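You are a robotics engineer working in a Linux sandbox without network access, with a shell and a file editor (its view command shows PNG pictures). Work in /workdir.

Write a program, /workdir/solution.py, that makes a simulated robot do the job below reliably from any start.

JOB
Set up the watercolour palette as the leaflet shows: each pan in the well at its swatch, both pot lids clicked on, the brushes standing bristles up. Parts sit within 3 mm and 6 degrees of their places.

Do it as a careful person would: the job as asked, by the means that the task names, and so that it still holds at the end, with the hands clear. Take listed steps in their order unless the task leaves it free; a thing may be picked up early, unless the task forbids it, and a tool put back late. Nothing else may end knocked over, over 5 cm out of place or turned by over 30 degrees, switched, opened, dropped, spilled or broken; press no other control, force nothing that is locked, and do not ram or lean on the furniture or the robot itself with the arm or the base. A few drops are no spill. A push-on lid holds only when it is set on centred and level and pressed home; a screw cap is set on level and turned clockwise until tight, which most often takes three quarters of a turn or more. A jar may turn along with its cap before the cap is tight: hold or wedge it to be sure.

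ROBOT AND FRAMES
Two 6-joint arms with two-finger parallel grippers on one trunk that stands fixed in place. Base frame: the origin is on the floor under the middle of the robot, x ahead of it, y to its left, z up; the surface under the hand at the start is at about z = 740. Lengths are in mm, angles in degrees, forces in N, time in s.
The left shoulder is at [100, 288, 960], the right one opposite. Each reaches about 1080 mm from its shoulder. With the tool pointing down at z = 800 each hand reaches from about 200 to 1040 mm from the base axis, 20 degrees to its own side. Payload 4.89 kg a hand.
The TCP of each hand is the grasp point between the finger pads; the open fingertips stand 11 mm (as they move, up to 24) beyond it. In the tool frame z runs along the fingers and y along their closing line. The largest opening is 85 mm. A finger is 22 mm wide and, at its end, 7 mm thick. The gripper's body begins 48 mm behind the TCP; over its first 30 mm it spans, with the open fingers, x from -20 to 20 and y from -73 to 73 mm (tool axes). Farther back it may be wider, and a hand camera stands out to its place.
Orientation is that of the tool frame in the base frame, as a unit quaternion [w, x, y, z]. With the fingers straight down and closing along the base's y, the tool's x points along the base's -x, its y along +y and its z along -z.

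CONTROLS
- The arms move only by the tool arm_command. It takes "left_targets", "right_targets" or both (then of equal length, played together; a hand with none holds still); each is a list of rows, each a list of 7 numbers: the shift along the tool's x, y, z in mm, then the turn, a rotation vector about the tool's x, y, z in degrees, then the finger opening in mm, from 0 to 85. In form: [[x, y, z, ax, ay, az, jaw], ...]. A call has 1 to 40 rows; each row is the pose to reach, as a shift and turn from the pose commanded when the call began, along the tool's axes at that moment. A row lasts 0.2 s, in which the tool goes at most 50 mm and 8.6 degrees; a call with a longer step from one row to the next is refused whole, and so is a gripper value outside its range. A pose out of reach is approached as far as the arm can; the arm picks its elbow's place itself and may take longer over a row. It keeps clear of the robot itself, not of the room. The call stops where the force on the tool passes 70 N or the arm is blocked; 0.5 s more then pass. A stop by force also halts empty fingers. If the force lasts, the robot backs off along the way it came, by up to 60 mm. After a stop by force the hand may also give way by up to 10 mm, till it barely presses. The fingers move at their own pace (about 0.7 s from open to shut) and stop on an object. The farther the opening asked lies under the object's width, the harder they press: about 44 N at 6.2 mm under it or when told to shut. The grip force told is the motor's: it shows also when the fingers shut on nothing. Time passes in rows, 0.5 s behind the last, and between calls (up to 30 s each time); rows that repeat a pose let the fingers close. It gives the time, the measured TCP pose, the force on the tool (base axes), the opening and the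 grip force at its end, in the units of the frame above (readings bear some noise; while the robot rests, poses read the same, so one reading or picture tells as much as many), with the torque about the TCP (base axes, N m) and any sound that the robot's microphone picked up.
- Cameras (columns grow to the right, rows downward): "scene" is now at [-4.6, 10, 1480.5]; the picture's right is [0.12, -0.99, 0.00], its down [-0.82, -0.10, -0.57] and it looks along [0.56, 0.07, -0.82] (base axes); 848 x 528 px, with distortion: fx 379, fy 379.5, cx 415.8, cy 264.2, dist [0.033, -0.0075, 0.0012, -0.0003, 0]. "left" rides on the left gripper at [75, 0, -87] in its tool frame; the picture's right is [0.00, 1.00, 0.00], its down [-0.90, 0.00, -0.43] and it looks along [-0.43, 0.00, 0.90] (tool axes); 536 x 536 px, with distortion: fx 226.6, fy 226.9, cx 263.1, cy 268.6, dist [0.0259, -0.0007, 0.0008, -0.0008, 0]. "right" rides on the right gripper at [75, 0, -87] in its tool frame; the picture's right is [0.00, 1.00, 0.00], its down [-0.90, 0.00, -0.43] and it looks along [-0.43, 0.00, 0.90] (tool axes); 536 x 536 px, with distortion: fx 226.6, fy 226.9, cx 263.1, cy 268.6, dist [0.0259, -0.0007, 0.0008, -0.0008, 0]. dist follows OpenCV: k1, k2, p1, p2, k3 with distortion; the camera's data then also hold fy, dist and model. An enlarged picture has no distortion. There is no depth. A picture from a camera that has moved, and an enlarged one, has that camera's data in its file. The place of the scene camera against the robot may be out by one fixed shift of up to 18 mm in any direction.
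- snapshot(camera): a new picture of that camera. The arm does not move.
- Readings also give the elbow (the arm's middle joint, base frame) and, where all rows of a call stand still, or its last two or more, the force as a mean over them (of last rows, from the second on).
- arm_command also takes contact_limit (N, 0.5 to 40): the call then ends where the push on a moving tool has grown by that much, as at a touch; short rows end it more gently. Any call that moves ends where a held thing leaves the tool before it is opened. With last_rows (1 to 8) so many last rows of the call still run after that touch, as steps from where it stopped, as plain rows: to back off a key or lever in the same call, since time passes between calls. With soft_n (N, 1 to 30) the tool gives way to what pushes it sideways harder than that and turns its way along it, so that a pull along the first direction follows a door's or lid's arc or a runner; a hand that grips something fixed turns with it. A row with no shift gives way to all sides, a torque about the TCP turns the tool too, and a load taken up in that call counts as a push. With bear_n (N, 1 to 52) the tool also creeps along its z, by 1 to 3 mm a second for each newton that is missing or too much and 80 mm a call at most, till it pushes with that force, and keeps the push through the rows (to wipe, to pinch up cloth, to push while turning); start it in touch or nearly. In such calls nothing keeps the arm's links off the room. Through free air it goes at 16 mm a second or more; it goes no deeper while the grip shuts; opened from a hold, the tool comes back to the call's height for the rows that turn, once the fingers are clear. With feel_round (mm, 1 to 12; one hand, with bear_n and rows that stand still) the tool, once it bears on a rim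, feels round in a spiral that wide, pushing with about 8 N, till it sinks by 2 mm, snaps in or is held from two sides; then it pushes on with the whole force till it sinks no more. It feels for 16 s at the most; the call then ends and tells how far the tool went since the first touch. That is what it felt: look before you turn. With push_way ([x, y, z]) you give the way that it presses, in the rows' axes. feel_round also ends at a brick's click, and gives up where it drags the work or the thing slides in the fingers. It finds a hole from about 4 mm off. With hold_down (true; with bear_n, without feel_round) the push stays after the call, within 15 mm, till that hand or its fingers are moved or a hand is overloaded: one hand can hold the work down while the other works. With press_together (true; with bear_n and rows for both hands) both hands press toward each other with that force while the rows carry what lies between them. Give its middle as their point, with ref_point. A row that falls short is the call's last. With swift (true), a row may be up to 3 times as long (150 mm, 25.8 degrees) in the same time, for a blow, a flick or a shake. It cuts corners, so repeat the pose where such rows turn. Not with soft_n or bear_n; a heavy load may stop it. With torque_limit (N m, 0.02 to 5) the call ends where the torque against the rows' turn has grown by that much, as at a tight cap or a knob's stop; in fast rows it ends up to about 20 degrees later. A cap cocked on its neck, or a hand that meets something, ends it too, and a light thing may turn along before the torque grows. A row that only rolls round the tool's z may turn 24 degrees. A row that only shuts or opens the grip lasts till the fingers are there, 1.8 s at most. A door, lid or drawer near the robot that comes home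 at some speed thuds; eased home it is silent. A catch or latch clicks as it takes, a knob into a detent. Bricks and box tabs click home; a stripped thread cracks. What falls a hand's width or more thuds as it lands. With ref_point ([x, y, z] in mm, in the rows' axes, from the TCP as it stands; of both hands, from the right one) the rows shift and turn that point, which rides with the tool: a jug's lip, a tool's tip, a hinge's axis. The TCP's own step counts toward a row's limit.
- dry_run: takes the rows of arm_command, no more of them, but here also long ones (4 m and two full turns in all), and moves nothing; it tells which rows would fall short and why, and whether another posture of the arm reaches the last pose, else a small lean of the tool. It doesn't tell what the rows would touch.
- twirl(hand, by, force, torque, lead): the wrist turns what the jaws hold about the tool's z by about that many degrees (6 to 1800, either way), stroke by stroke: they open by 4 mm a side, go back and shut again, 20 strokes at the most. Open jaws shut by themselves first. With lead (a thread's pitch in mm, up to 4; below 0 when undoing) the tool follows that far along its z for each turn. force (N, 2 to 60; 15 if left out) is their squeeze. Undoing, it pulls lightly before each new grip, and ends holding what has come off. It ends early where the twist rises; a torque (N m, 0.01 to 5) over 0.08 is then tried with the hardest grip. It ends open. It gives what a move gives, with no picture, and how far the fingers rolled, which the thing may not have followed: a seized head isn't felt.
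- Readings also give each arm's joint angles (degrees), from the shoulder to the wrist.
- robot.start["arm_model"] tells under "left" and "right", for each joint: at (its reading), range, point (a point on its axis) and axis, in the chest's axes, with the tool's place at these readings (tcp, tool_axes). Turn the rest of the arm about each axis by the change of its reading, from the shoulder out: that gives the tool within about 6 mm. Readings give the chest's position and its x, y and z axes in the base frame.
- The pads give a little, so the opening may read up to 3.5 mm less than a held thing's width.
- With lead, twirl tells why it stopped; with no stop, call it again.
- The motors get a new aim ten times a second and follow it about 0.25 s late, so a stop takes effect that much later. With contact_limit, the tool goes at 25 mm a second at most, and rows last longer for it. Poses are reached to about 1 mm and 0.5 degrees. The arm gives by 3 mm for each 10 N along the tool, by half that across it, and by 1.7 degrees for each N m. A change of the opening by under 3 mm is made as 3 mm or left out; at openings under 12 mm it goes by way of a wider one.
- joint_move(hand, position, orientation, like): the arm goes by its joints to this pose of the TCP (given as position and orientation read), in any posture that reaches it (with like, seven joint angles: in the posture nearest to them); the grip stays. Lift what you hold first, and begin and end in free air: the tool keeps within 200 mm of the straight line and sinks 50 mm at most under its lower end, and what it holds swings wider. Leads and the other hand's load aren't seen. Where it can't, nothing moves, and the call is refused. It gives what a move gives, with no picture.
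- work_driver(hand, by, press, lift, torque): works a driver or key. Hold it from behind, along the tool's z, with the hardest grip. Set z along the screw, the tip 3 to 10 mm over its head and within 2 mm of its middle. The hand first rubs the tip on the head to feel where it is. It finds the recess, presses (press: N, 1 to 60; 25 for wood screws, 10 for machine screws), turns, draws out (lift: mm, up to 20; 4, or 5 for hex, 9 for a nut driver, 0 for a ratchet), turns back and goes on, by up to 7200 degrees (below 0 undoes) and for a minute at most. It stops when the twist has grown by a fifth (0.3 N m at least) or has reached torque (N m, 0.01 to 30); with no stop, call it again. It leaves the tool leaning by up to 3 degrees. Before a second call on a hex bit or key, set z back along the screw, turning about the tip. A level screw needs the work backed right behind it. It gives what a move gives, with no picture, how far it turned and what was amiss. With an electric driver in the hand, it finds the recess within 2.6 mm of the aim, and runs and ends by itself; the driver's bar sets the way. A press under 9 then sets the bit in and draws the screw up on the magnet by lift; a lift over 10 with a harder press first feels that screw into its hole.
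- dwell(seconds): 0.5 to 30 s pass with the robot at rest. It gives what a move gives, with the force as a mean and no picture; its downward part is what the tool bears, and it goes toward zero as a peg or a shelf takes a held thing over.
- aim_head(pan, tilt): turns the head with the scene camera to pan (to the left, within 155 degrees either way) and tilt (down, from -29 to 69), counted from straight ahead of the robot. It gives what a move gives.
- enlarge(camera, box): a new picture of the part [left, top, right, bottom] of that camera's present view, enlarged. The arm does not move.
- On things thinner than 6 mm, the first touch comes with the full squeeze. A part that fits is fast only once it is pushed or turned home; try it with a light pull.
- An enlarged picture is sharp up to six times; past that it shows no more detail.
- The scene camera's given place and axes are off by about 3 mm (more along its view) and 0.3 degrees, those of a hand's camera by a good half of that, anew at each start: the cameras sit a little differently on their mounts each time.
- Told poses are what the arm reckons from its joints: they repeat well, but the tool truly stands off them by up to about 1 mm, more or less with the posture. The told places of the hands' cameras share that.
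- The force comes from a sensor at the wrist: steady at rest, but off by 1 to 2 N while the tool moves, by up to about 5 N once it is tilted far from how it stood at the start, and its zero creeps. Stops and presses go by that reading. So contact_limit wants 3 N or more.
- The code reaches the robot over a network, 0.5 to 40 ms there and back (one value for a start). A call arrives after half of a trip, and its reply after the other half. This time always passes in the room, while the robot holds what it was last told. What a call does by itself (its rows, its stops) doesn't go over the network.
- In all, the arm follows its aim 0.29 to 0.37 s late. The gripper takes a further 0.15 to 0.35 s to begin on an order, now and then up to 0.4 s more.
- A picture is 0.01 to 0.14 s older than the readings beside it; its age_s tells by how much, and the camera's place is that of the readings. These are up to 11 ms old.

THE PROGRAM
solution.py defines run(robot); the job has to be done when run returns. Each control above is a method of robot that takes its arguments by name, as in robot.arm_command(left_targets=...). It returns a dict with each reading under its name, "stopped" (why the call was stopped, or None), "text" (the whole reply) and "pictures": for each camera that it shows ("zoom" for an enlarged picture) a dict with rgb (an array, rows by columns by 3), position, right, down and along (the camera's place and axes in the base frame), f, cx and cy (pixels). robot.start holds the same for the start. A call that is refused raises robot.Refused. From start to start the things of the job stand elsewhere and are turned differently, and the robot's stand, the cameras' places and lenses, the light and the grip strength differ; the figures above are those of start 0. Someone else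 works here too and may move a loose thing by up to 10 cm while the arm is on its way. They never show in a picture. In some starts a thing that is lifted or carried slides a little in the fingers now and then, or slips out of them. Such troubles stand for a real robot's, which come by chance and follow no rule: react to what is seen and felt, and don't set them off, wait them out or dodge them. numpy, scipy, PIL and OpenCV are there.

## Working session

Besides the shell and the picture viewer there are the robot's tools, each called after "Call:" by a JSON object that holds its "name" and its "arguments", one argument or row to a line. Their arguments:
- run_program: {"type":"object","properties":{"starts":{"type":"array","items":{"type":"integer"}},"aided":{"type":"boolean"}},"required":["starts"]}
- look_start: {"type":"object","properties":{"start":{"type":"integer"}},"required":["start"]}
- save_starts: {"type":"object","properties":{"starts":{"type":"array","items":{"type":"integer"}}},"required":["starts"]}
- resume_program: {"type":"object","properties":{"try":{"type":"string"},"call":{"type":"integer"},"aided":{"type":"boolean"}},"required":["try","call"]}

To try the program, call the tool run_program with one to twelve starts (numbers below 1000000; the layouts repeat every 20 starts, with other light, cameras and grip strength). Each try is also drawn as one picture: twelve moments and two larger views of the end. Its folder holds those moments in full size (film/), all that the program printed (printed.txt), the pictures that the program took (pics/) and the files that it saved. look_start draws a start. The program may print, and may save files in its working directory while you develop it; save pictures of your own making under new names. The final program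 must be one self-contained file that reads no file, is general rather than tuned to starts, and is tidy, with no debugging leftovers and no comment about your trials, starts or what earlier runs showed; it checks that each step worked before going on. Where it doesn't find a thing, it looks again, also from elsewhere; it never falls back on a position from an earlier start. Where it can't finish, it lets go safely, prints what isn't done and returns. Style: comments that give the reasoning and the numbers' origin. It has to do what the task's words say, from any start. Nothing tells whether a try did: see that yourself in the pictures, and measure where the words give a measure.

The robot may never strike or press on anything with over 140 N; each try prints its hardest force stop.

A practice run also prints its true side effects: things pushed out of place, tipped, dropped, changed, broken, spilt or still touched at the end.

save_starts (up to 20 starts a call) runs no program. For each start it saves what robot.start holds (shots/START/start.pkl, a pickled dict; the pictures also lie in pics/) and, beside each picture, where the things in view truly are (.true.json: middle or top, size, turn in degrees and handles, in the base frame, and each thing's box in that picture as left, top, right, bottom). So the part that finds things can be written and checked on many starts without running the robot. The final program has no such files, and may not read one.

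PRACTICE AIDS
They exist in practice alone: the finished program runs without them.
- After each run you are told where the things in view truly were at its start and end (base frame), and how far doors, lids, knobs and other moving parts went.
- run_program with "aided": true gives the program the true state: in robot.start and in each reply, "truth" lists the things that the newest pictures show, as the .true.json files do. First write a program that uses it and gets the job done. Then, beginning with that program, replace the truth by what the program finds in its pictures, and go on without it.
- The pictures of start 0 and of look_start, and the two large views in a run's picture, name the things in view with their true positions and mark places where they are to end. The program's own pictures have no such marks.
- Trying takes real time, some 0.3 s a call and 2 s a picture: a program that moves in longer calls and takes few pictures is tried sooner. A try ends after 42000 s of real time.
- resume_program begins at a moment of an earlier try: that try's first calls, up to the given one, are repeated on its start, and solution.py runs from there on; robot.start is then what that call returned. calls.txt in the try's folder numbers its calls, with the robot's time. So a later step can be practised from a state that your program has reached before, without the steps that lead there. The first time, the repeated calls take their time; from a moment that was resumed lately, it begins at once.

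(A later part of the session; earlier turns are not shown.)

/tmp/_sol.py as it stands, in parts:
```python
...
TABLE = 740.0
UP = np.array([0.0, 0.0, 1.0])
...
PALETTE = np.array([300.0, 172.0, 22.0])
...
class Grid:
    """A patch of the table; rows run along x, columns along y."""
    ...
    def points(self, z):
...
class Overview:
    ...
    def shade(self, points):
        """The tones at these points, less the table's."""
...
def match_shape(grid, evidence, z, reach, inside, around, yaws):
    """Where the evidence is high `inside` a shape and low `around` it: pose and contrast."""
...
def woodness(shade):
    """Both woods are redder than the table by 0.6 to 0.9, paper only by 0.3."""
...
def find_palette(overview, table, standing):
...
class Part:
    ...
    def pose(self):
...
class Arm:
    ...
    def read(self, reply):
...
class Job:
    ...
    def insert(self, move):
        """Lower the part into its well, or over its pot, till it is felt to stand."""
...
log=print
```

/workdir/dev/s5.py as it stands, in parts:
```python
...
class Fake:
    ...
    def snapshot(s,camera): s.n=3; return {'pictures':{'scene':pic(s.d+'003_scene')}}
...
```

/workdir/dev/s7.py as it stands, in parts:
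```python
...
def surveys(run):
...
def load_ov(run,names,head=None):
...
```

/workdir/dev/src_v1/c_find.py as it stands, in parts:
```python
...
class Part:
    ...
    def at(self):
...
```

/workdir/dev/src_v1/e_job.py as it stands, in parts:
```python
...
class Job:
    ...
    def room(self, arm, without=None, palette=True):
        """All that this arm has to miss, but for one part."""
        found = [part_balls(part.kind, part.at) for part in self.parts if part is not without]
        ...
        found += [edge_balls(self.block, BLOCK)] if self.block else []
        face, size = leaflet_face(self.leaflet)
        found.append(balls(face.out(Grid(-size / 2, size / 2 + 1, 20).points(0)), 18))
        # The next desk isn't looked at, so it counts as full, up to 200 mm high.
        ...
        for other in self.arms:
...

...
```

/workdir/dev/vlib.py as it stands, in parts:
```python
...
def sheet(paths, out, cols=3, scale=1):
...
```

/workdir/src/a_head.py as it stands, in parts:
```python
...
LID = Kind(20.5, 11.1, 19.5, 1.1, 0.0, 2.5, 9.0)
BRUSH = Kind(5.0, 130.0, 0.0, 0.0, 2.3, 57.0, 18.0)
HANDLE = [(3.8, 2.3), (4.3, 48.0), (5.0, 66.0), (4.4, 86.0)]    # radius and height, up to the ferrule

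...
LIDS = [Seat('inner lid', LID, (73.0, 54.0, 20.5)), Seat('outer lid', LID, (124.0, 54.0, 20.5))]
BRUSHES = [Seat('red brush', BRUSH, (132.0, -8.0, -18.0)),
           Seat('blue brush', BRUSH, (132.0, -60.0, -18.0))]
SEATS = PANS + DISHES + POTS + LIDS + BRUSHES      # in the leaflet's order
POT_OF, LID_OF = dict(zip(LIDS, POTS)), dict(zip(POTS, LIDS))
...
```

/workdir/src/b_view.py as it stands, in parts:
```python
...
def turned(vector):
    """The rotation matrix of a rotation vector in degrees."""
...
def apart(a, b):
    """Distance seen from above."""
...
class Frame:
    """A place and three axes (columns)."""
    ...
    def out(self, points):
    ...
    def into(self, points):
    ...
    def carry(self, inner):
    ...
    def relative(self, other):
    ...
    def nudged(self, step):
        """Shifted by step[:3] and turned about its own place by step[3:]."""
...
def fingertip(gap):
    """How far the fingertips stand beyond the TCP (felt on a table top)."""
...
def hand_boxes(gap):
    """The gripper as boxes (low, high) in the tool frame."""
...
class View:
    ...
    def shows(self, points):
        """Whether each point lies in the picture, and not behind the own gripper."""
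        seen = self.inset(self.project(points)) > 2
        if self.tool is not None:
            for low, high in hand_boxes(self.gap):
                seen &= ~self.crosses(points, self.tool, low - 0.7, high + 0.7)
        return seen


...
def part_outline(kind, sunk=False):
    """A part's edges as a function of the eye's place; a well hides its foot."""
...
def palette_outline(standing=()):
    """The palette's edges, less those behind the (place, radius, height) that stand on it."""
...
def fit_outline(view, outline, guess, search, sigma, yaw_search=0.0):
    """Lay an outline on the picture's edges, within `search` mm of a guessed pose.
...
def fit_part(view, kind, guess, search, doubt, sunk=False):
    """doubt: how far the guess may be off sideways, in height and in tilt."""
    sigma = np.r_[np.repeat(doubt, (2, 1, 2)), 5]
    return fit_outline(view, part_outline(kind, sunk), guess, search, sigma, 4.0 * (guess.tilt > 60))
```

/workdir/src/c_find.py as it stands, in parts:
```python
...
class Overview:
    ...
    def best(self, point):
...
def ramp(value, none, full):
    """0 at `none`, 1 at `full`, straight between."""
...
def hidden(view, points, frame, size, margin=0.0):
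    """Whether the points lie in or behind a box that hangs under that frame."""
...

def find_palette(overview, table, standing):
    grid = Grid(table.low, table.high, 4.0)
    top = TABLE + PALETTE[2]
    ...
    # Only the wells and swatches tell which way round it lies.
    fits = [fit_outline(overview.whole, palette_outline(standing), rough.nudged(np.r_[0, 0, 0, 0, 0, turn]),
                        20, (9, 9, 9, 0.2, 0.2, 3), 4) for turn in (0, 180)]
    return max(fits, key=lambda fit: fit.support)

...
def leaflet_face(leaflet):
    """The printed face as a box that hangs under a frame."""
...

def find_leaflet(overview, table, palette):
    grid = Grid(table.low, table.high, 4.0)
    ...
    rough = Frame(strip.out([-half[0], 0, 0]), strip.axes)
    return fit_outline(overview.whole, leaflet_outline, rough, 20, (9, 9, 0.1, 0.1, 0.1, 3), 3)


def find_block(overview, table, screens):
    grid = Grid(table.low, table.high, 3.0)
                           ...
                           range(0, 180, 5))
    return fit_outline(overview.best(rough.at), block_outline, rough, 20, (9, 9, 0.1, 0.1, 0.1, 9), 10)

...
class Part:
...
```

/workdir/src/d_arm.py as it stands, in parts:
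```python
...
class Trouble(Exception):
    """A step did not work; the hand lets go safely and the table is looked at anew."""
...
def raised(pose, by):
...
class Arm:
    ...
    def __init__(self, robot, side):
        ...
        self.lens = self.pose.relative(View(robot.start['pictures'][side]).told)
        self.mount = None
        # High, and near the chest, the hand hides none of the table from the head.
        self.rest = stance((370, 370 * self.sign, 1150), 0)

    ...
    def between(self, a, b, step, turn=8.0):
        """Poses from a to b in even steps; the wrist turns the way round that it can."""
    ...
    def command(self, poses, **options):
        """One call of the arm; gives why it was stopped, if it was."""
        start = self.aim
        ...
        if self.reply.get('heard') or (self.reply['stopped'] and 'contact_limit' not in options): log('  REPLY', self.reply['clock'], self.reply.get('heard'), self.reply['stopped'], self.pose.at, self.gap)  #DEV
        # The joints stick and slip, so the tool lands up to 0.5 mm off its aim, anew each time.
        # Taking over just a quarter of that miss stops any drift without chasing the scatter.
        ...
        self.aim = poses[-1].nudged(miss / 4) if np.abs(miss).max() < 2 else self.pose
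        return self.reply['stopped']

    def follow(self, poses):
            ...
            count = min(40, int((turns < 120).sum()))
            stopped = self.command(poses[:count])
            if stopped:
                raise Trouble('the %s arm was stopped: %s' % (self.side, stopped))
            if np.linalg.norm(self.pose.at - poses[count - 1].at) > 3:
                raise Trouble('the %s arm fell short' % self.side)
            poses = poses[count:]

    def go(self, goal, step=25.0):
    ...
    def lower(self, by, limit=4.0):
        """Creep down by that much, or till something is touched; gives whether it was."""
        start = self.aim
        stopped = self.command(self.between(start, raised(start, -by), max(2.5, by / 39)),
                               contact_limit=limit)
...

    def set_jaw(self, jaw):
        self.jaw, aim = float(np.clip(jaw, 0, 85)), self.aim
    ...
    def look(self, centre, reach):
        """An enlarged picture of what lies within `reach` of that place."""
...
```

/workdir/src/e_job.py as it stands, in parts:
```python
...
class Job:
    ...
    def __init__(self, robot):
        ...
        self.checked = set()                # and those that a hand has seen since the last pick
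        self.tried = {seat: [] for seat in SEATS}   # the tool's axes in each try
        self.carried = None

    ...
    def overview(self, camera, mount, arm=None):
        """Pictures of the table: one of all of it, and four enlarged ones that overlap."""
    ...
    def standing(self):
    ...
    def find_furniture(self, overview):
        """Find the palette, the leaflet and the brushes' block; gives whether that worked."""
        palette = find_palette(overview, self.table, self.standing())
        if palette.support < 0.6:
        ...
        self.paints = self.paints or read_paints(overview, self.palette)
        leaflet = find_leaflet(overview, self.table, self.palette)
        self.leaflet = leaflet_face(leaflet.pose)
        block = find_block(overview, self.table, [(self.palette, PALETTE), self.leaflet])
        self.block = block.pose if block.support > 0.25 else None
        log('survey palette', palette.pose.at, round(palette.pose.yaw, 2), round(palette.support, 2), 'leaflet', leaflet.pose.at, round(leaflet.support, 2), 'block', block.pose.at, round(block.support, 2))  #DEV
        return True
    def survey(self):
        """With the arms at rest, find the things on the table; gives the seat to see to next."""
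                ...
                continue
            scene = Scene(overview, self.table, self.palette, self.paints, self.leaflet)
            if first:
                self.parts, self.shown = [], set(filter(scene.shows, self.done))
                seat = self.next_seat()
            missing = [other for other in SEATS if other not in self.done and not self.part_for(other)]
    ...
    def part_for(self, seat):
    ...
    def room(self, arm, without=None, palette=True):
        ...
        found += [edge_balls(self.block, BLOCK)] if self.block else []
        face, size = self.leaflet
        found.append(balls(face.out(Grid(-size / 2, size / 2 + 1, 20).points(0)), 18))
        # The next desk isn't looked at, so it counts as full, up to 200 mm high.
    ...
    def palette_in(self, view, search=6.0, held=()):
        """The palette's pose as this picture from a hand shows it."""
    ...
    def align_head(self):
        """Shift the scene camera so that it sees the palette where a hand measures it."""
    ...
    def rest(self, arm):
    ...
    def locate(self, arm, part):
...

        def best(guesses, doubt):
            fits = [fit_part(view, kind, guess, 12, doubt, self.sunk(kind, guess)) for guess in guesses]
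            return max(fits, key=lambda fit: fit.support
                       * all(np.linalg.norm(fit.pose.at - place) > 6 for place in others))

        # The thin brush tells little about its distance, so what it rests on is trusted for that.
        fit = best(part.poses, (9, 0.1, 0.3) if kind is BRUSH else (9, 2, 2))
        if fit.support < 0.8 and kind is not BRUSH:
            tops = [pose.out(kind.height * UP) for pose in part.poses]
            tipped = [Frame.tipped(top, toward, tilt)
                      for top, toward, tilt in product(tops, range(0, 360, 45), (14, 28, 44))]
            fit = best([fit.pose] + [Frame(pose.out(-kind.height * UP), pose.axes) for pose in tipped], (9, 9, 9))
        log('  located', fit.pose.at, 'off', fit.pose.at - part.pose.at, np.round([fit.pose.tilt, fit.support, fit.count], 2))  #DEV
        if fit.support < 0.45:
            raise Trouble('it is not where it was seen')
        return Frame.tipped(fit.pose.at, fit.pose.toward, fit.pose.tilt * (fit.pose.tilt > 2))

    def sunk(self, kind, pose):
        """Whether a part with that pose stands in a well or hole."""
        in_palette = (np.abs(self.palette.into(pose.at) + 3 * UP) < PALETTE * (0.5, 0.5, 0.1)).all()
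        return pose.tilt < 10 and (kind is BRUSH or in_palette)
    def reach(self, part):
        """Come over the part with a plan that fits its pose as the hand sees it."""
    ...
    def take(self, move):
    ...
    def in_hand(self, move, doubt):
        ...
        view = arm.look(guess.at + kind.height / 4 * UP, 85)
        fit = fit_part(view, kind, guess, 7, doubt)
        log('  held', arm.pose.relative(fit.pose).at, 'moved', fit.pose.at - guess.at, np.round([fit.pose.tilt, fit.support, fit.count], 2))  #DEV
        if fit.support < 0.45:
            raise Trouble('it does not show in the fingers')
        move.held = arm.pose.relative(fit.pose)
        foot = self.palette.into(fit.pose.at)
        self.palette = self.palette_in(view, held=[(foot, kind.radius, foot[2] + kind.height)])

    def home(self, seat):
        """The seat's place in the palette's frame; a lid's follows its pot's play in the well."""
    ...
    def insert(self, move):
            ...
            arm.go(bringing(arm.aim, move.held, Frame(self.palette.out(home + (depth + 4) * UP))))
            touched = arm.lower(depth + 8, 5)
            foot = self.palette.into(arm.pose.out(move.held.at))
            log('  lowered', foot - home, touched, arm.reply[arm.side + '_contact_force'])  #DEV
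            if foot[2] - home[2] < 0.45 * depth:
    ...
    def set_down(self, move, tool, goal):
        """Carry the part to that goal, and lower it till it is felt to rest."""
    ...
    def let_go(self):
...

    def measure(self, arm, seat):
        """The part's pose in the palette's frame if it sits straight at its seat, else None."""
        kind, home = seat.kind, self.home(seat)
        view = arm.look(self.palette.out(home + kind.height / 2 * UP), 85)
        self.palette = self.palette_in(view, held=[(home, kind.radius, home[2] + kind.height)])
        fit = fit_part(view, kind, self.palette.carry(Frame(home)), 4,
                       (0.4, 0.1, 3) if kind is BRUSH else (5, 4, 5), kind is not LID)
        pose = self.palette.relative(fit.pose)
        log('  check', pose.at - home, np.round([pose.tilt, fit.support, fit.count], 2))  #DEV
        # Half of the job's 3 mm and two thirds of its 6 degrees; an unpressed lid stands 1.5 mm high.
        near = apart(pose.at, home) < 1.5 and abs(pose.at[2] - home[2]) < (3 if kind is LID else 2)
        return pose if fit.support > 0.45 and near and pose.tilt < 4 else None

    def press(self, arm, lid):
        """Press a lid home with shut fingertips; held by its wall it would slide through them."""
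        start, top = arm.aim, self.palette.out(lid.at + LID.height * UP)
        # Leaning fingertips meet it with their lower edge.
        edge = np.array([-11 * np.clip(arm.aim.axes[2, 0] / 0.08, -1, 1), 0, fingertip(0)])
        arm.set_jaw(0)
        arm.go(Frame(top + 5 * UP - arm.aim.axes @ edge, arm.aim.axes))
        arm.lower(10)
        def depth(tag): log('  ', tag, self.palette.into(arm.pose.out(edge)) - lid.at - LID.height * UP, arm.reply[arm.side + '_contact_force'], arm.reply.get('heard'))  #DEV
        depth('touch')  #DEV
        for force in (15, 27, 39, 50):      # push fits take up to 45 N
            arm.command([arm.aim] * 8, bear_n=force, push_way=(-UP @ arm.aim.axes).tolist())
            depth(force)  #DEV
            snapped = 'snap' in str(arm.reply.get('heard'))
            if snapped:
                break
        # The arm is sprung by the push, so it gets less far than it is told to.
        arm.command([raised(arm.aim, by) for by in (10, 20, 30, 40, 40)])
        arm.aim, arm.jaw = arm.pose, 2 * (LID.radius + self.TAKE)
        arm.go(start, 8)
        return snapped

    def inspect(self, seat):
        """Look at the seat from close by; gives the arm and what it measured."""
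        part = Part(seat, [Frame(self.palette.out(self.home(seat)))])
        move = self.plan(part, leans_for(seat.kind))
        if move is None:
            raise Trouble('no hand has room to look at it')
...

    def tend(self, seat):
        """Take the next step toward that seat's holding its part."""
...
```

```bash
cd /workdir && ls runs/015_start9/pics | grep png | sed -n '/^51[6-9]/,/^534/p' | tr '\n' ' '; cat dev/s7.py; python - <<'E'
import sys; sys.path.insert(0,'/workdir/dev')
from vlib import sheet
R='/workdir/runs/015_start9/pics/'
sheet([R+'500_zoom.png',R+'519_zoom.png'],'/workdir/v/a.png',2,0.8)
E
```

```text
516_zoom.png 518_scene.png 519_zoom.png 520_zoom.png 521_zoom.png 522_zoom.png 523_zoom.png 525_left.png 526_zoom.png 527_zoom.png 528_zoom.png 529_zoom.png 530_zoom.png 533_zoom.png 535_scene.png 536_zoom.png 537_zoom.png 538_zoom.png 539_zoom.png 540_zoom.png 542_left.png 543_zoom.png 544_zoom.png 545_zoom.png 546_zoom.png 547_zoom.png 550_left.png 551_zoom.png 552_zoom.png 553_zoom.png 554_zoom.png 555_zoom.png 558_zoom.png 560_zoom.png 562_scene.png 563_zoom.png 564_zoom.png 565_zoom.png 566_zoom.png 567_zoom.png 569_zoom.png 571_scene.png 572_zoom.png 573_zoom.png 574_zoom.png 575_zoom.png 576_zoom.png 578_left.png 579_zoom.png 580_zoom.png 581_zoom.png 582_zoom.png 583_zoom.png 586_left.png 587_zoom.png 588_zoom.png 589_zoom.png 590_zoom.png 591_zoom.png 594_zoom.png 596_zoom.png 598_scene.png 599_zoom.png 600_zoom.png 601_zoom.png 602_zoom.png 603_zoom.png 605_left.png 606_zoom.png 607_zoom.png 608_zoom.png 609_zoom.png 610_zoom.png 613_left.png 614_zoom.png 615_zoom.png 616_zoom.png 617_zoom.png 618_zoom.png 621_zoom.png 623_zoom.png 625_scene.png 626_zoom.png 627_zoom.png 628_zoom.png 629_zoom.png 630_zoom.png 632_left.png 633_zoom.png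 634_zoom.png 635_zoom.png 636_zoom.png 637_zoom.png 640_left.png 641_zoom.png 642_zoom.png 643_zoom.png 644_zoom.png 645_zoom.png 648_zoom.png 650_zoom.png 652_scene.png 653_zoom.png 654_zoom.png 655_zoom.png 656_zoom.png 657_zoom.png 659_left.png 660_zoom.png 661_zoom.png 662_zoom.png 663_zoom.png 664_zoom.png 667_left.png 668_zoom.png 669_zoom.png 670_zoom.png 671_zoom.png 672_zoom.png 675_zoom.png 677_zoom.png 679_scene.png 680_zoom.png 681_zoom.png 682_zoom.png 683_zoom.png 684_zoom.png 686_left.png 687_zoom.png 688_zoom.png 689_zoom.png 690_zoom.png 691_zoom.png exec(open('/workdir/dev/t.py').read())
import os,re
def surveys(run):
    fs=sorted(f[:-4] for f in os.listdir(run+'/pics') if f.endswith('.png'))
    fs.sort(key=lambda f:int(f.split('_')[0]))
    return [fs[i:i+6] for i in range(1,len(fs)-5) if fs[i].endswith('scene') and all(f.endswith('zoom') for f in fs[i+1:i+6])]
def load_ov(run,names,head=None):
    vs=[V(f'{run}/pics/{n}',None,head) for n in names]
    tb=find_table(vs[0]); return tb,Overview(vs[1],vs[2:],tb)
```

View /workdir/v/a.png

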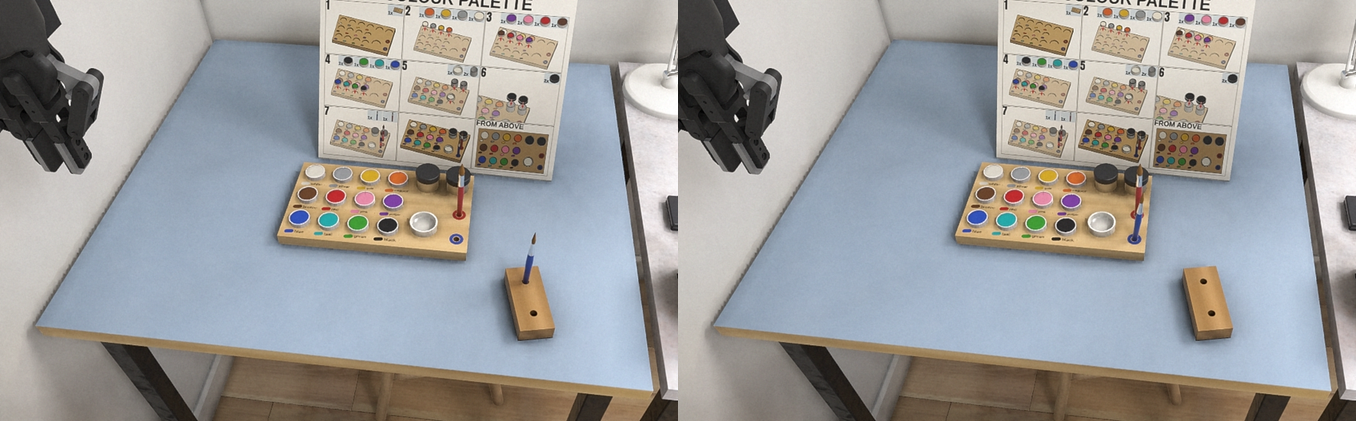

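```bash
cd /workdir && grep "head shift" runs/015_start9/log.txt && cat > dev/b3.py <<'E'
exec(open('/workdir/dev/s7.py').read())
run='/workdir/runs/015_start9'
sv=surveys(run)
for names in sv:
  if int(names[0].split('_')[0])<480: continue
  tb,ov=load_ov(run,names)
  grid = Grid(tb.low, tb.high, 4.0); top = TABLE + PALETTE[2]
  wood = woodness(ov.shade(grid.points(top)))
  rough, sc = match_shape(grid, wood, top, 200, PALETTE[:2] / 2, PALETTE[:2] / 2 + 16, range(0, 180, 4))
  f=find_palette(ov,tb,[])
  print(names[0],rough.at,rough.yaw,round(sc,2),f.pose.at,f.pose.yaw,f.support)
  if names[0].startswith('518'): Image.fromarray(cv2.resize((wood[::-1,::-1]*255).astype(np.uint8),None,fx=4,fy=4)).save('/workdir/v/a.png')
E
python dev/b3.py
```

```text
head shift [16.01  0.09  3.19]
490_scene [652. 170. 762.] 92.0 0.53 [631.06 171.14 758.57] -90.28697223544866 0.396628737449646
499_scene [652. 170. 762.] 92.0 0.53 [630.76 171.21 758.7 ] -90.36679179751177 0.40459486842155457
518_scene [652. 170. 762.] 92.0 0.52 [632.   171.04 759.09] -89.9273345610231 0.38891223073005676
535_scene [652. 170. 762.] 92.0 0.52 [631.54 171.13 758.88] -90.15988734516787 0.40257957577705383
562_scene [652. 170. 762.] 92.0 0.52 [631.57 171.14 758.69] -90.16868164461287 0.4044179618358612
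571_scene [652. 170. 762.] 92.0 0.52 [631.93 171.07 759.02] -89.95197613452429 0.39247918128967285
598_scene [652. 170. 762.] 92.0 0.52 [631.84 171.07 758.89] -90.0535827667788 0.3855344355106354
625_scene [652. 170. 762.] 92.0 0.52 [631.93 171.11 758.79] -90.09765665861258 0.38373658061027527
652_scene [652. 170. 762.] 92.0 0.52 [630.96 171.14 758.66] -90.26251153087027 0.3837646245956421
679_scene [652. 170. 762.] 92.0 0.52 [631.53 171.13 758.59] -90.15949226857703 0.40870723128318787
```

View /workdir/v/a.png

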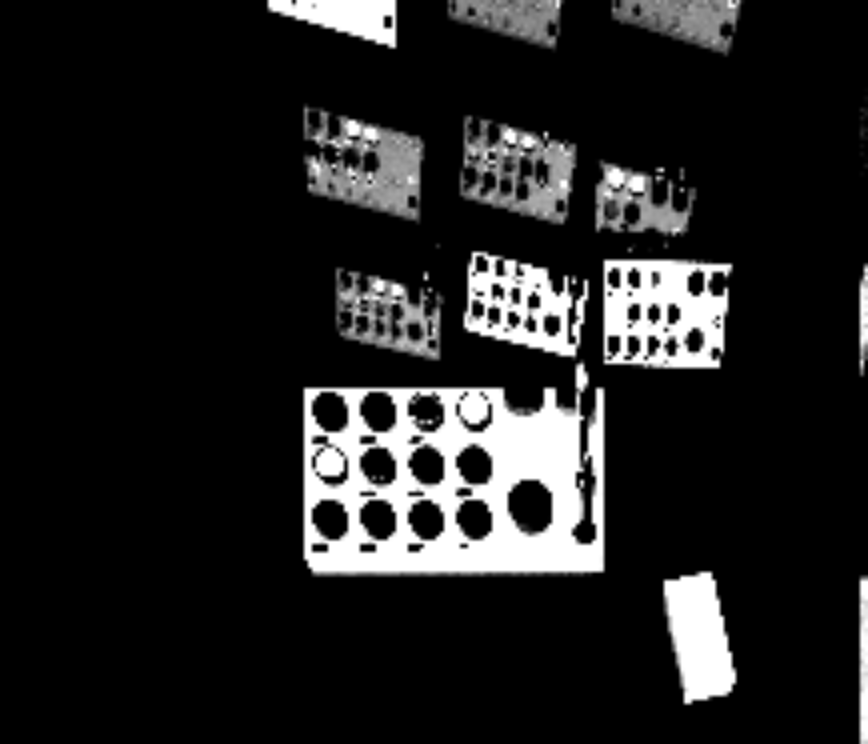

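```bash
cd /workdir && cp -r src dev/src_v2 && python - <<'E'
import re
def sub(path, old, new, count=1):
    s=open(path).read()
    assert s.count(old)>=1, (path, old[:60])
    assert count!=1 or s.count(old)==1, ('many', old[:60])
    open(path,'w').write(s.replace(old,new))

B='src/b_view.py'; C='src/c_find.py'; D='src/d_arm.py'; J='src/e_job.py'
sub(B,"""        if self.tool is not None:
            for low, high in hand_boxes(self.gap):""","""        if self.tool is not None:
            # Between fingers that are nearly shut it is too dark to see an edge.
            for low, high in hand_boxes(self.gap) + hand_boxes(0) * (self.gap < 15):""")
sub(B,"""    return fit_outline(view, part_outline(kind, sunk), guess, search, sigma, 4.0 * (guess.tilt > 60))""",
'''    return fit_outline(view, part_outline(kind, sunk), guess, search, sigma, 4.0 * (guess.tilt > 60))


def best_fit(fits):
    return max(fits, key=lambda fit: fit.support)


def leanings(pose, pivot, tilts):
    """The pose tipped all ways by those angles, about the point of its axis that is `pivot` high."""
    tipped = [Frame.tipped(pose.out(pivot * UP), toward, tilt)
              for tilt, toward in product(tilts, range(0, 360, 45))]
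    return [Frame(frame.out(-pivot * UP), frame.axes) for frame in tipped]''')

# furniture: tracked first
sub(C,'''def find_palette(overview, table, standing):
    grid''','''def find_palette(overview, table, standing, before=None):
    def fit(guess, search):
        return fit_outline(overview.whole, palette_outline(standing), guess, search,
                           (9, 9, 9, 0.2, 0.2, 3), search / 8)

    if before and (still := fit(before, 8)).support > 0.8:
        return still
    grid''')
sub(C,'''    fits = [fit_outline(overview.whole, palette_outline(standing), rough.nudged(np.r_[0, 0, 0, 0, 0, turn]),
                        20, (9, 9, 9, 0.2, 0.2, 3), 4) for turn in (0, 180)]
    return max(fits, key=lambda fit: fit.support)''','''    return best_fit(fit(rough.nudged(np.r_[0, 0, 0, 0, 0, turn]), 36) for turn in (0, 180))''')
sub(C,'''def find_leaflet(overview, table, palette):''','''def find_leaflet(overview, table, palette, before):''')
sub(C,'''    return fit_outline(overview.whole, leaflet_outline, rough, 20, (9, 9, 0.1, 0.1, 0.1, 3), 3)''',
'''    return best_fit(fit_outline(overview.whole, leaflet_outline, guess, 20, (9, 9, 0.1, 0.1, 0.1, 3), 3)
                    for guess in (before, rough) if guess)''')
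sub(C,'''def find_block(overview, table, screens):''','''def find_block(overview, table, screens, before):''')
sub(C,'''    return fit_outline(overview.best(rough.at), block_outline, rough, 20, (9, 9, 0.1, 0.1, 0.1, 9), 10)''',
'''    return best_fit(fit_outline(overview.best(guess.at), block_outline, guess, 20, (9, 9, 0.1, 0.1, 0.1, 9), 10)
                    for guess in (before, rough) if guess)''')
E
cat > dev/b4.py <<'E'
exec(open('/workdir/dev/s7.py').read())
run='/workdir/runs/015_start7'
sv=surveys(run)
for names in sv[-8:-4]:
  tb,ov=load_ov(run,names)
  f=find_palette(ov,tb,[])
  l=find_leaflet(ov,tb,f.pose,None)
  print(names[0],f.pose.at,f.pose.yaw,f.support,l.pose.at,l.pose.yaw,l.support)
grid = Grid(tb.low, tb.high, 4.0);points = grid.points(TABLE)
card = ramp(np.linalg.norm(ov.shade(points)[..., 1:], axis=-1), 0.1, 0.2)
card[hidden(ov.whole, points, f.pose, PALETTE, 5)] = 0
Image.fromarray(cv2.resize((card[::-1,::-1]*255).astype(np.uint8),None,fx=4,fy=4)).save('/workdir/v/a.png')
E
python dev/b4.py
```

```text
475_scene [637.05 190.3  758.58] -86.81631760271685 0.795937180519104 [791.14 220.55 740.  ] -3.532670892495563 0.9047619104385376
495_scene [637.07 190.28 758.55] -86.80397263700887 0.7906076312065125 [791.12 220.51 740.  ] -3.5362066305060584 0.9047619104385376
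537_scene [637.01 190.28 758.63] -86.81430657653638 0.790816068649292 [791.14 220.59 740.  ] -3.5473510371677563 0.9166666865348816
579_scene [637.   190.28 758.64] -86.82079005371362 0.7903873324394226 [791.14 220.59 740.  ] -3.5519032115564895 0.8928571343421936
```

View /workdir/v/a.png

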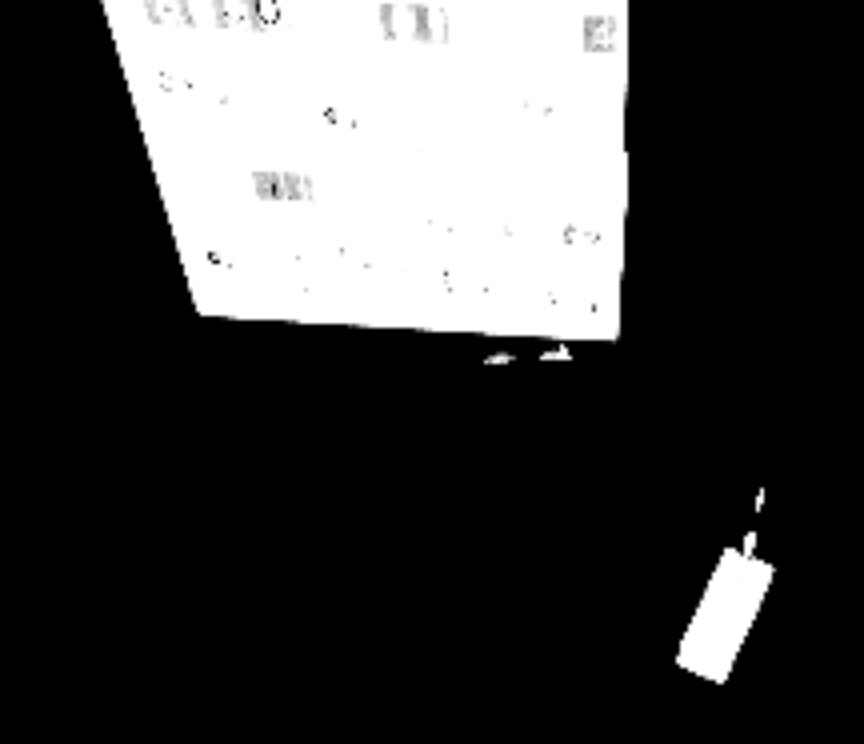

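```bash
cd /workdir && cat > dev/ed.py <<'E'
def sub(path, old, new):
    s=open(path).read()
    assert s.count(old)==1, (path, s.count(old), old[:70])
    open(path,'w').write(s.replace(old,new))
def cut(path, start, end, new):
    s=open(path).read()
    assert s.count(start)==1, (path, s.count(start), start)
    i=s.index(start); j=s.index(end,i) if end else len(s)
    open(path,'w').write(s[:i]+new+s[j:])
A='/workdir/src/a_head.py'; B='/workdir/src/b_view.py'; C='/workdir/src/c_find.py'; D='/workdir/src/d_arm.py'; J='/workdir/src/e_job.py'
E
python - <<'E'
exec(open('/workdir/dev/ed.py').read())
# ---- arm
sub(D,"""        self.mount = None
""","""        self.mount = None
        self.heard = ''
""")
sub(D,"""        # The joints stick and slip,""","""        self.heard += str(self.reply.get('heard') or '')
        # The joints stick and slip,""")
sub(D,"""            stopped = self.command(poses[:count])
            if stopped:
                raise Trouble('the %s arm was stopped: %s' % (self.side, stopped))
            if np.linalg.norm(self.pose.at - poses[count - 1].at) > 3:
                raise Trouble('the %s arm fell short' % self.side)
            poses = poses[count:]
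""","""            self.command(poses[:count])
            if np.linalg.norm(self.pose.at - poses[count - 1].at) > 3:
                log('  SHORT', self.pose.at - poses[count - 1].at, self.reply['text'][-400:])  #DEV
                raise Trouble('the %s arm fell short' % self.side)
            poses = poses[count:]
""")
sub(D,'''        """One call of the arm; gives why it was stopped, if it was."""''','''        """One call of the arm; gives whether it ended at a touch."""''')
sub(D,"""        return self.reply['stopped']
""","""        stopped = self.reply['stopped']
        if stopped and 'changed by as much as was asked' not in stopped:
            raise Trouble('the %s arm was stopped: %s' % (self.side, stopped))
        return bool(stopped)
""")
cut(D,"        stopped = self.command(self.between(start, raised(start, -by)","    def set_jaw",
'''        touched = self.command(self.between(start, raised(start, -by), max(2.5, by / 39)),
                               contact_limit=limit)
        if touched:     # the aim stays on its line, as far along as the tool got
            self.aim = raised(start, self.pose.at[2] - start.at[2])
        return touched

    def push(self, force, rows):
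        """Press straight down with that force, and ease off again."""
        start = self.aim
        self.command([start] * rows, bear_n=force, push_way=(-UP @ start.axes).tolist())
        # The arm gives by 0.3 mm a newton, so its aim has crept that far under the tool.
        level = raised(start, self.pose.at[2] - start.at[2])
        self.aim = raised(level, -0.3 * force)
        self.command([level])

''')
# ---- job
sub(J,"""        palette = find_palette(overview, self.table, self.standing())""","""        palette = find_palette(overview, self.table, self.standing(), self.palette)""")
sub(J,"""        leaflet = find_leaflet(overview, self.table, self.palette)
        self.leaflet = leaflet_face(leaflet.pose)
        block = find_block(overview, self.table, [(self.palette, PALETTE), self.leaflet])
""","""        self.leaflet = find_leaflet(overview, self.table, self.palette, self.leaflet).pose
        block = find_block(overview, self.table, [(self.palette, PALETTE), leaflet_face(self.leaflet)], self.block)
""")
sub(J,"""'leaflet', leaflet.pose.at, round(leaflet.support, 2), ""","""'leaflet', self.leaflet.at, """)
sub(J,"self.paints, self.leaflet)\n            if first","self.paints, leaflet_face(self.leaflet))\n            if first")
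sub(J,"face, size = self.leaflet\n","face, size = leaflet_face(self.leaflet)\n")
sub(J,"""        self.tried = {seat: [] for seat in SEATS}   # the tool's axes in each try
""","""        self.clicked = set()                # the seats whose lid was heard to snap on
        self.failures = dict.fromkeys(SEATS, 0)
        self.tried = {seat: [] for seat in SEATS}   # the tool's axes in each try
""")
sub(J,"""                self.parts, self.shown = [], set(filter(scene.shows, self.done))
""","""                # A brush may lean in its hole, which shows only from close by.
                self.shown = {done for done in self.done if done not in BRUSHES and scene.shows(done)}
                self.parts = []
""")
cut(J,"        def best(guesses, doubt):","    def sunk(",
'''        def best(guesses, doubt):
            fits = [fit_part(view, kind, guess, 12, doubt, self.sunk(kind, guess)) for guess in guesses]
            return max(fits, key=lambda fit: fit.support
                       * all(np.linalg.norm(fit.pose.at - place) > 6 for place in others))

        if kind is BRUSH:   # it is too thin to tell its distance, so what it rests on is trusted
            fit = best(part.poses, (9, 0.1, 0.3))
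            if fit.support < 0.5 and part.pose.tilt < 60:
                fit = best([fit.pose] + leanings(part.pose, 0, [BRUSH_LEAN]), (9, 0.1, 1))
        else:
            fit = best(part.poses, (9, 2, 2))
            if fit.support < 0.8:
                tipped = [guess for pose in part.poses for guess in leanings(pose, kind.height, (14, 28, 44))]
                fit = best([fit.pose] + tipped, (9, 9, 9))
        log('  located', fit.pose.at, 'off', fit.pose.at - part.pose.at, np.round([fit.pose.tilt, fit.support, fit.count], 2))  #DEV
        if fit.support < 0.45:
            raise Trouble('it is not where it was seen')
        return Frame.tipped(fit.pose.at, fit.pose.toward, fit.pose.tilt * (fit.pose.tilt > 2))

''')
sub(J,"""        fit = fit_part(view, kind, guess, 7, doubt)
        log('  held'""","""        fit = fit_part(view, kind, guess, 7, doubt)
        if fit.support < 0.7:   # it may have slid down the pads, and swung between them
            pads = Frame(arm.pose.out(fingertip(arm.gap) * UP), arm.pose.axes)
            slid = [pads.carry(Frame(-drop * UP @ pads.axes, turned([0, swing, 0])).carry(pads.relative(guess)))
                    for drop, swing in product((0, 3), (-16, -8, -3, 3, 8, 16))]
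            other = best_fit(fit_part(view, kind, pose, 7, doubt) for pose in slid)
            log('  slid?', round(fit.support, 2), arm.pose.relative(other.pose).at, round(other.pose.tilt, 1), round(other.support, 2))  #DEV
            fit = other if other.support > fit.support + 0.1 else fit
        log('  held'""")
sub(J,"""            touched = arm.lower(depth + 8, 5)
            foot = self.palette.into(arm.pose.out(move.held.at))
""","""            arm.lower(depth + 5)
            touched = self.palette.into(arm.pose.out(move.held.at)) - home  #DEV
            # The first touch may be a graze; under a light push the bevel guides it in.
            arm.push(6, 5)
            foot = self.palette.into(arm.pose.out(move.held.at))
""")
cut(J,"    def measure(self, arm, seat):","    def inspect(",
'''    def measure(self, arm, seat):
        """The pose of the part at that seat, in the palette's frame; None if none shows there."""
        kind, home = seat.kind, self.home(seat)
        view = arm.look(self.palette.out(home + kind.height / 2 * UP), 85)
        self.palette = self.palette_in(view, held=[(home, kind.radius, home[2] + kind.height)])
        guess = self.palette.carry(Frame(home))
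        if kind is BRUSH:
            fit = best_fit(fit_part(view, kind, pose, 2, (0.4, 0.1, 3), True)
                           for pose in [guess] + leanings(guess, 0, [BRUSH_LEAN]))
        else:
            fit = fit_part(view, kind, guess, 4, (5, 4, 5), kind is not LID)
        pose = self.palette.relative(fit.pose)
        log('  check', pose.at - home, np.round([pose.tilt, pose.toward, fit.support, fit.count], 2))  #DEV
        return pose if fit.support > 0.45 else None

    def sits(self, seat, pose):
        """Whether that pose is well within the job's 3 mm and 6 degrees, at the part's middle."""
        if pose is None:
            return False
        off = pose.out(seat.kind.height / 2 * UP) - self.home(seat) - seat.kind.height / 2 * UP
        # Till it is pressed, a lid stands about 1.5 mm high.
        return np.hypot(*off[:2]) < 2 and abs(off[2]) < (3 if seat in LIDS else 2) and pose.tilt < 4

    def press(self, arm, lid):
        """Press a lid home with shut fingertips; held by its wall it would slide through them."""
        start, top = arm.aim, self.palette.out(lid.at + LID.height * UP)
        # Leaning fingertips meet it with their lower edge.
        edge = np.array([-11 * np.clip(arm.aim.axes[2, 0] / 0.08, -1, 1), 0, fingertip(0)])
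        arm.set_jaw(0)
        arm.go(Frame(top + 5 * UP - arm.aim.axes @ edge, arm.aim.axes))
        arm.lower(10)
        def depth(tag): log('  ', tag, self.palette.into(arm.pose.out(edge)) - lid.at - LID.height * UP, arm.reply[arm.side + '_contact_force'], arm.heard)  #DEV
        depth('touch')  #DEV
        for force in (15, 27, 39, 50):      # push fits take up to 45 N
            arm.push(force, 8)
            depth(force)  #DEV
            if 'snap' in arm.heard:
                break
        arm.go(raised(arm.aim, 10))
        arm.jaw = 2 * (LID.radius + self.TAKE)
        arm.go(start, 8)

''')
cut(J,"    def tend(self, seat):",None,
'''    def shift(self, part):
        """Move the part; gives the arm, and how the part then sits at its seat."""
        move = self.reach(part)
        arm = move.arm
        self.tried[part.seat].append(move.take.axes)
        self.take(move)
        if move.goal.tilt > 60:
            self.set_down(move, move.leave, move.goal)
            self.let_go()
            raise Trouble('it lay awkwardly, and was laid on the bare table')
        self.clicked.discard(part.seat)
        self.carry(move, move.leave, move.goal)
        self.insert(move)
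        self.let_go()
        return arm, self.measure(arm, part.seat)

    def tend(self, seat):
        """See to it that the seat holds its part."""
        part, arm, pose = self.part_for(seat), None, None
        for each in self.arms:
            each.heard = ''
        if part is None or apart(part.pose.at, self.palette.out(seat.place)) < 4:
            arm, pose = self.inspect(seat)
        was_done = self.done.pop(seat, None)
        for _ in range(3):
            if self.sits(seat, pose):
                break
            part = Part(seat, [self.palette.carry(pose)]) if pose else part
            if part is None:
                raise Trouble('it is no longer in its place' if was_done else 'it was not found')
            (arm, pose), part = self.shift(part), None
        if self.sits(seat, pose) and seat in LIDS and seat not in self.clicked:
            self.press(arm, pose)
            if 'snap' not in arm.heard:
                raise Trouble('it did not click')
            self.clicked.add(seat)
            pose = self.measure(arm, seat)
        if not self.sits(seat, pose):
            raise Trouble('it does not sit right')
        self.done[seat] = pose
        self.checked.add(seat)

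    # ---- the whole job

    def recover(self):
        """Put back what is still held, and take the arms to rest."""
        move = self.carried
        if move:
            arm = move.arm
            arm.set_jaw(arm.jaw)    # gives empty fingers the time to show it
            if arm.gap > arm.jaw + 2.5 and np.linalg.norm(arm.aim.at - move.take.at) > 2:
                self.set_down(move, move.take, move.part.pose)
            self.let_go()
        for arm in self.arms:
            if self.leaflet:
                self.rest(arm)
            else:
                arm.go(arm.rest, 45)

    def next_seat(self):
        """The first seat that is open, or whose part no longer shows there."""
        for seat in DEV_SEATS:
            if seat in self.done:
                due = seat not in self.shown | self.checked and LID_OF.get(seat) not in self.done
            else:
                due = seat not in LIDS or POT_OF[seat] in self.done
            if due and self.failures[seat] < self.TRIES:
                return seat

    def run(self):
        for _ in range(4 * len(SEATS)):
            seat = None
            try:
                self.recover()
                if self.head is None:
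                    self.align_head()
                seat = self.survey()
                if seat is None:
                    break
                log('==', seat.name, self.arms[0].reply['clock'], round(_time.time() - _T0))  #DEV
                self.tend(seat)
            except (Trouble, self.robot.Refused) as trouble:
                print('%s: %s' % (seat.name if seat else 'between parts', trouble))
                log('TROUBLE', trouble)  #DEV
                if seat:
                    self.failures[seat] += 1
        print('not done:', [seat.name for seat in SEATS if seat not in self.done])


def run(robot):
    Job(robot).run()
''')
sub(A,"""HANDLE = [""","""BRUSH_LEAN = 5.0    # as far as its hole lets a brush lean; tipped that far, it stays so
HANDLE = [""")
E
cat > dev/xb.py <<'E'
DEV_SEATS = BRUSHES
def run(robot):
    job = Job(robot); job.run()
    for i in range(14):
        seat = BRUSHES[i % 2]
        log('== again', seat.name, job.arms[0].reply['clock'])
        try:
            pose = job.done.pop(seat)
            job.tried[seat] = []
            arm, pose = job.shift(Part(seat, [job.palette.carry(pose)]))
            robot.dwell(seconds=2)
            job.done[seat] = job.measure(arm, seat)
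            t = robot.snapshot(camera=arm.side).get('truth')
            log('  truth', arm.side, [(k['name'][:4], job.palette.into(k['centre']) - seat.place) for k in (t['things'] if isinstance(t, dict) else t or []) if k['name'].startswith(seat.name[:3]) and 'brush' in k['name']])
        except Trouble as e:
            log('TROUBLE', e); job.run()
E
dev/build.sh dev/xb.py
```

```text
(no output)
```

Call:
{"name": "run_program", "arguments": {
  "starts": [9,4],
  "aided": true
}}

```text
start 9: the program ran to its end; ended at 571 s after 351 calls; force stops 0; side effects: none; picture: runs/020_start9/film.png
truly, at the start (base frame, mm): wooden palette middle [695.0, 170.0, 751.0], turned -90.0 degrees; deep white pan middle [667.0, 568.0, 746.0], turned 11.0 degrees; deep silver pan middle [556.0, 324.0, 746.0], turned -177.0 degrees; deep gold pan middle [543.0, 465.0, 746.0], turned 26.0 degrees; deep copper pan middle [822.0, 364.0, 746.0], turned 73.0 degrees; deep bronze pan middle [536.0, 163.0, 746.0], turned 90.0 degrees; deep red pan middle [769.0, 450.0, 746.0], turned 14.0 degrees; deep pink pan middle [479.0, 300.0, 746.0], turned -124.0 degrees; deep purple pan middle [703.0, 403.0, 746.0], turned 142.0 degrees; deep blue pan middle [472.0, 135.0, 746.0], turned -49.0 degrees; deep teal pan middle [632.0, 444.0, 746.0], turned -47.0 degrees; deep green pan middle [600.0, 545.0, 746.0], turned 142.0 degrees; deep black pan middle [724.0, 519.0, 746.0], turned 89.0 degrees; steel water pot middle [762.0, -41.0, 757.0], turned 11.0 degrees; steel water pot middle [695.0, -35.0, 757.0], turned -163.0 degrees; mixing dish middle [485.0, -189.0, 748.0], turned 142.0 degrees
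truly, at the end (base frame, mm): wooden palette middle [695.0, 171.0, 751.0], turned -90.0 degrees; deep white pan middle [667.0, 568.0, 746.0], turned 11.0 degrees; deep silver pan middle [556.0, 324.0, 746.0], turned -177.0 degrees; deep gold pan middle [543.0, 465.0, 746.0], turned 26.0 degrees; deep copper pan middle [822.0, 364.0, 746.0], turned 73.0 degrees; deep bronze pan middle [536.0, 163.0, 746.0], turned 90.0 degrees; deep red pan middle [769.0, 450.0, 746.0], turned 14.0 degrees; deep pink pan middle [479.0, 300.0, 746.0], turned -124.0 degrees; deep purple pan middle [703.0, 403.0, 746.0], turned 142.0 degrees; deep blue pan middle [472.0, 135.0, 746.0], turned -49.0 degrees; deep teal pan middle [632.0, 444.0, 746.0], turned -47.0 degrees; deep green pan middle [600.0, 545.0, 746.0], turned 142.0 degrees; deep black pan middle [724.0, 519.0, 746.0], turned 89.0 degrees; steel water pot middle [762.0, -41.0, 757.0], turned 11.0 degrees; steel water pot middle [695.0, -35.0, 757.0], turned -163.0 degrees; mixing dish middle [485.0, -189.0, 748.0], turned 142.0 degrees
not done: ['white pan', 'silver pan', 'gold pan', 'copper pan', 'bronze pan', 'red pan', 'pink pan', 'purple pan', 'blue pan', 'teal pan', 'green pan', 'black pan', 'dish', 'inner pot', 'outer pot', 'inner lid', 'outer lid']

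start 4: the program ran to its end; ended at 617 s after 343 calls; force stops 0; side effects: none; picture: runs/020_start4/film.png
truly, at the start (base frame, mm): wooden palette middle [601.0, 126.0, 751.0], turned -94.0 degrees; deep white pan middle [465.0, 462.0, 746.0], turned 150.0 degrees; deep silver pan middle [431.0, 301.0, 746.0], turned 73.0 degrees; deep gold pan middle [354.0, 317.0, 746.0], turned -152.0 degrees; deep copper pan middle [634.0, 354.0, 746.0], turned -97.0 degrees; deep bronze pan middle [369.0, 162.0, 746.0], turned -127.0 degrees; deep red pan middle [606.0, 483.0, 746.0], turned -8.0 degrees; deep pink pan middle [460.0, 168.0, 746.0], turned -20.0 degrees; deep purple pan middle [458.0, 238.0, 746.0], turned -114.0 degrees; deep blue pan middle [443.0, 92.0, 746.0], turned -62.0 degrees; deep teal pan middle [574.0, 387.0, 746.0], turned -126.0 degrees; deep green pan middle [412.0, 401.0, 746.0], turned 133.0 degrees; deep black pan middle [706.0, 446.0, 746.0], turned 44.0 degrees; steel water pot middle [625.0, -86.0, 757.0], turned 84.0 degrees; steel water pot middle [533.0, -92.0, 757.0], turned -89.0 degrees; mixing dish middle [401.0, -37.0, 748.0], turned 61.0 degrees
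truly, at the end (base frame, mm): wooden palette middle [601.0, 126.0, 751.0], turned -95.0 degrees; deep white pan middle [465.0, 462.0, 746.0], turned 150.0 degrees; deep silver pan middle [431.0, 301.0, 746.0], turned 73.0 degrees; deep gold pan middle [354.0, 317.0, 746.0], turned -152.0 degrees; deep copper pan middle [634.0, 354.0, 746.0], turned -97.0 degrees; deep bronze pan middle [369.0, 162.0, 746.0], turned -127.0 degrees; deep red pan middle [606.0, 483.0, 746.0], turned -8.0 degrees; deep pink pan middle [460.0, 168.0, 746.0], turned -20.0 degrees; deep purple pan middle [458.0, 238.0, 746.0], turned -114.0 degrees; deep blue pan middle [443.0, 92.0, 746.0], turned -62.0 degrees; deep teal pan middle [574.0, 387.0, 746.0], turned -126.0 degrees; deep green pan middle [412.0, 401.0, 746.0], turned 133.0 degrees; deep black pan middle [706.0, 446.0, 746.0], turned 44.0 degrees; steel water pot middle [625.0, -86.0, 757.0], turned 84.0 degrees; steel water pot middle [533.0, -92.0, 757.0], turned -89.0 degrees; mixing dish middle [401.0, -37.0, 748.0], turned 61.0 degrees
not done: ['white pan', 'silver pan', 'gold pan', 'copper pan', 'bronze pan', 'red pan', 'pink pan', 'purple pan', 'blue pan', 'teal pan', 'green pan', 'black pan', 'dish', 'inner pot', 'outer pot', 'inner lid', 'outer lid']
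```

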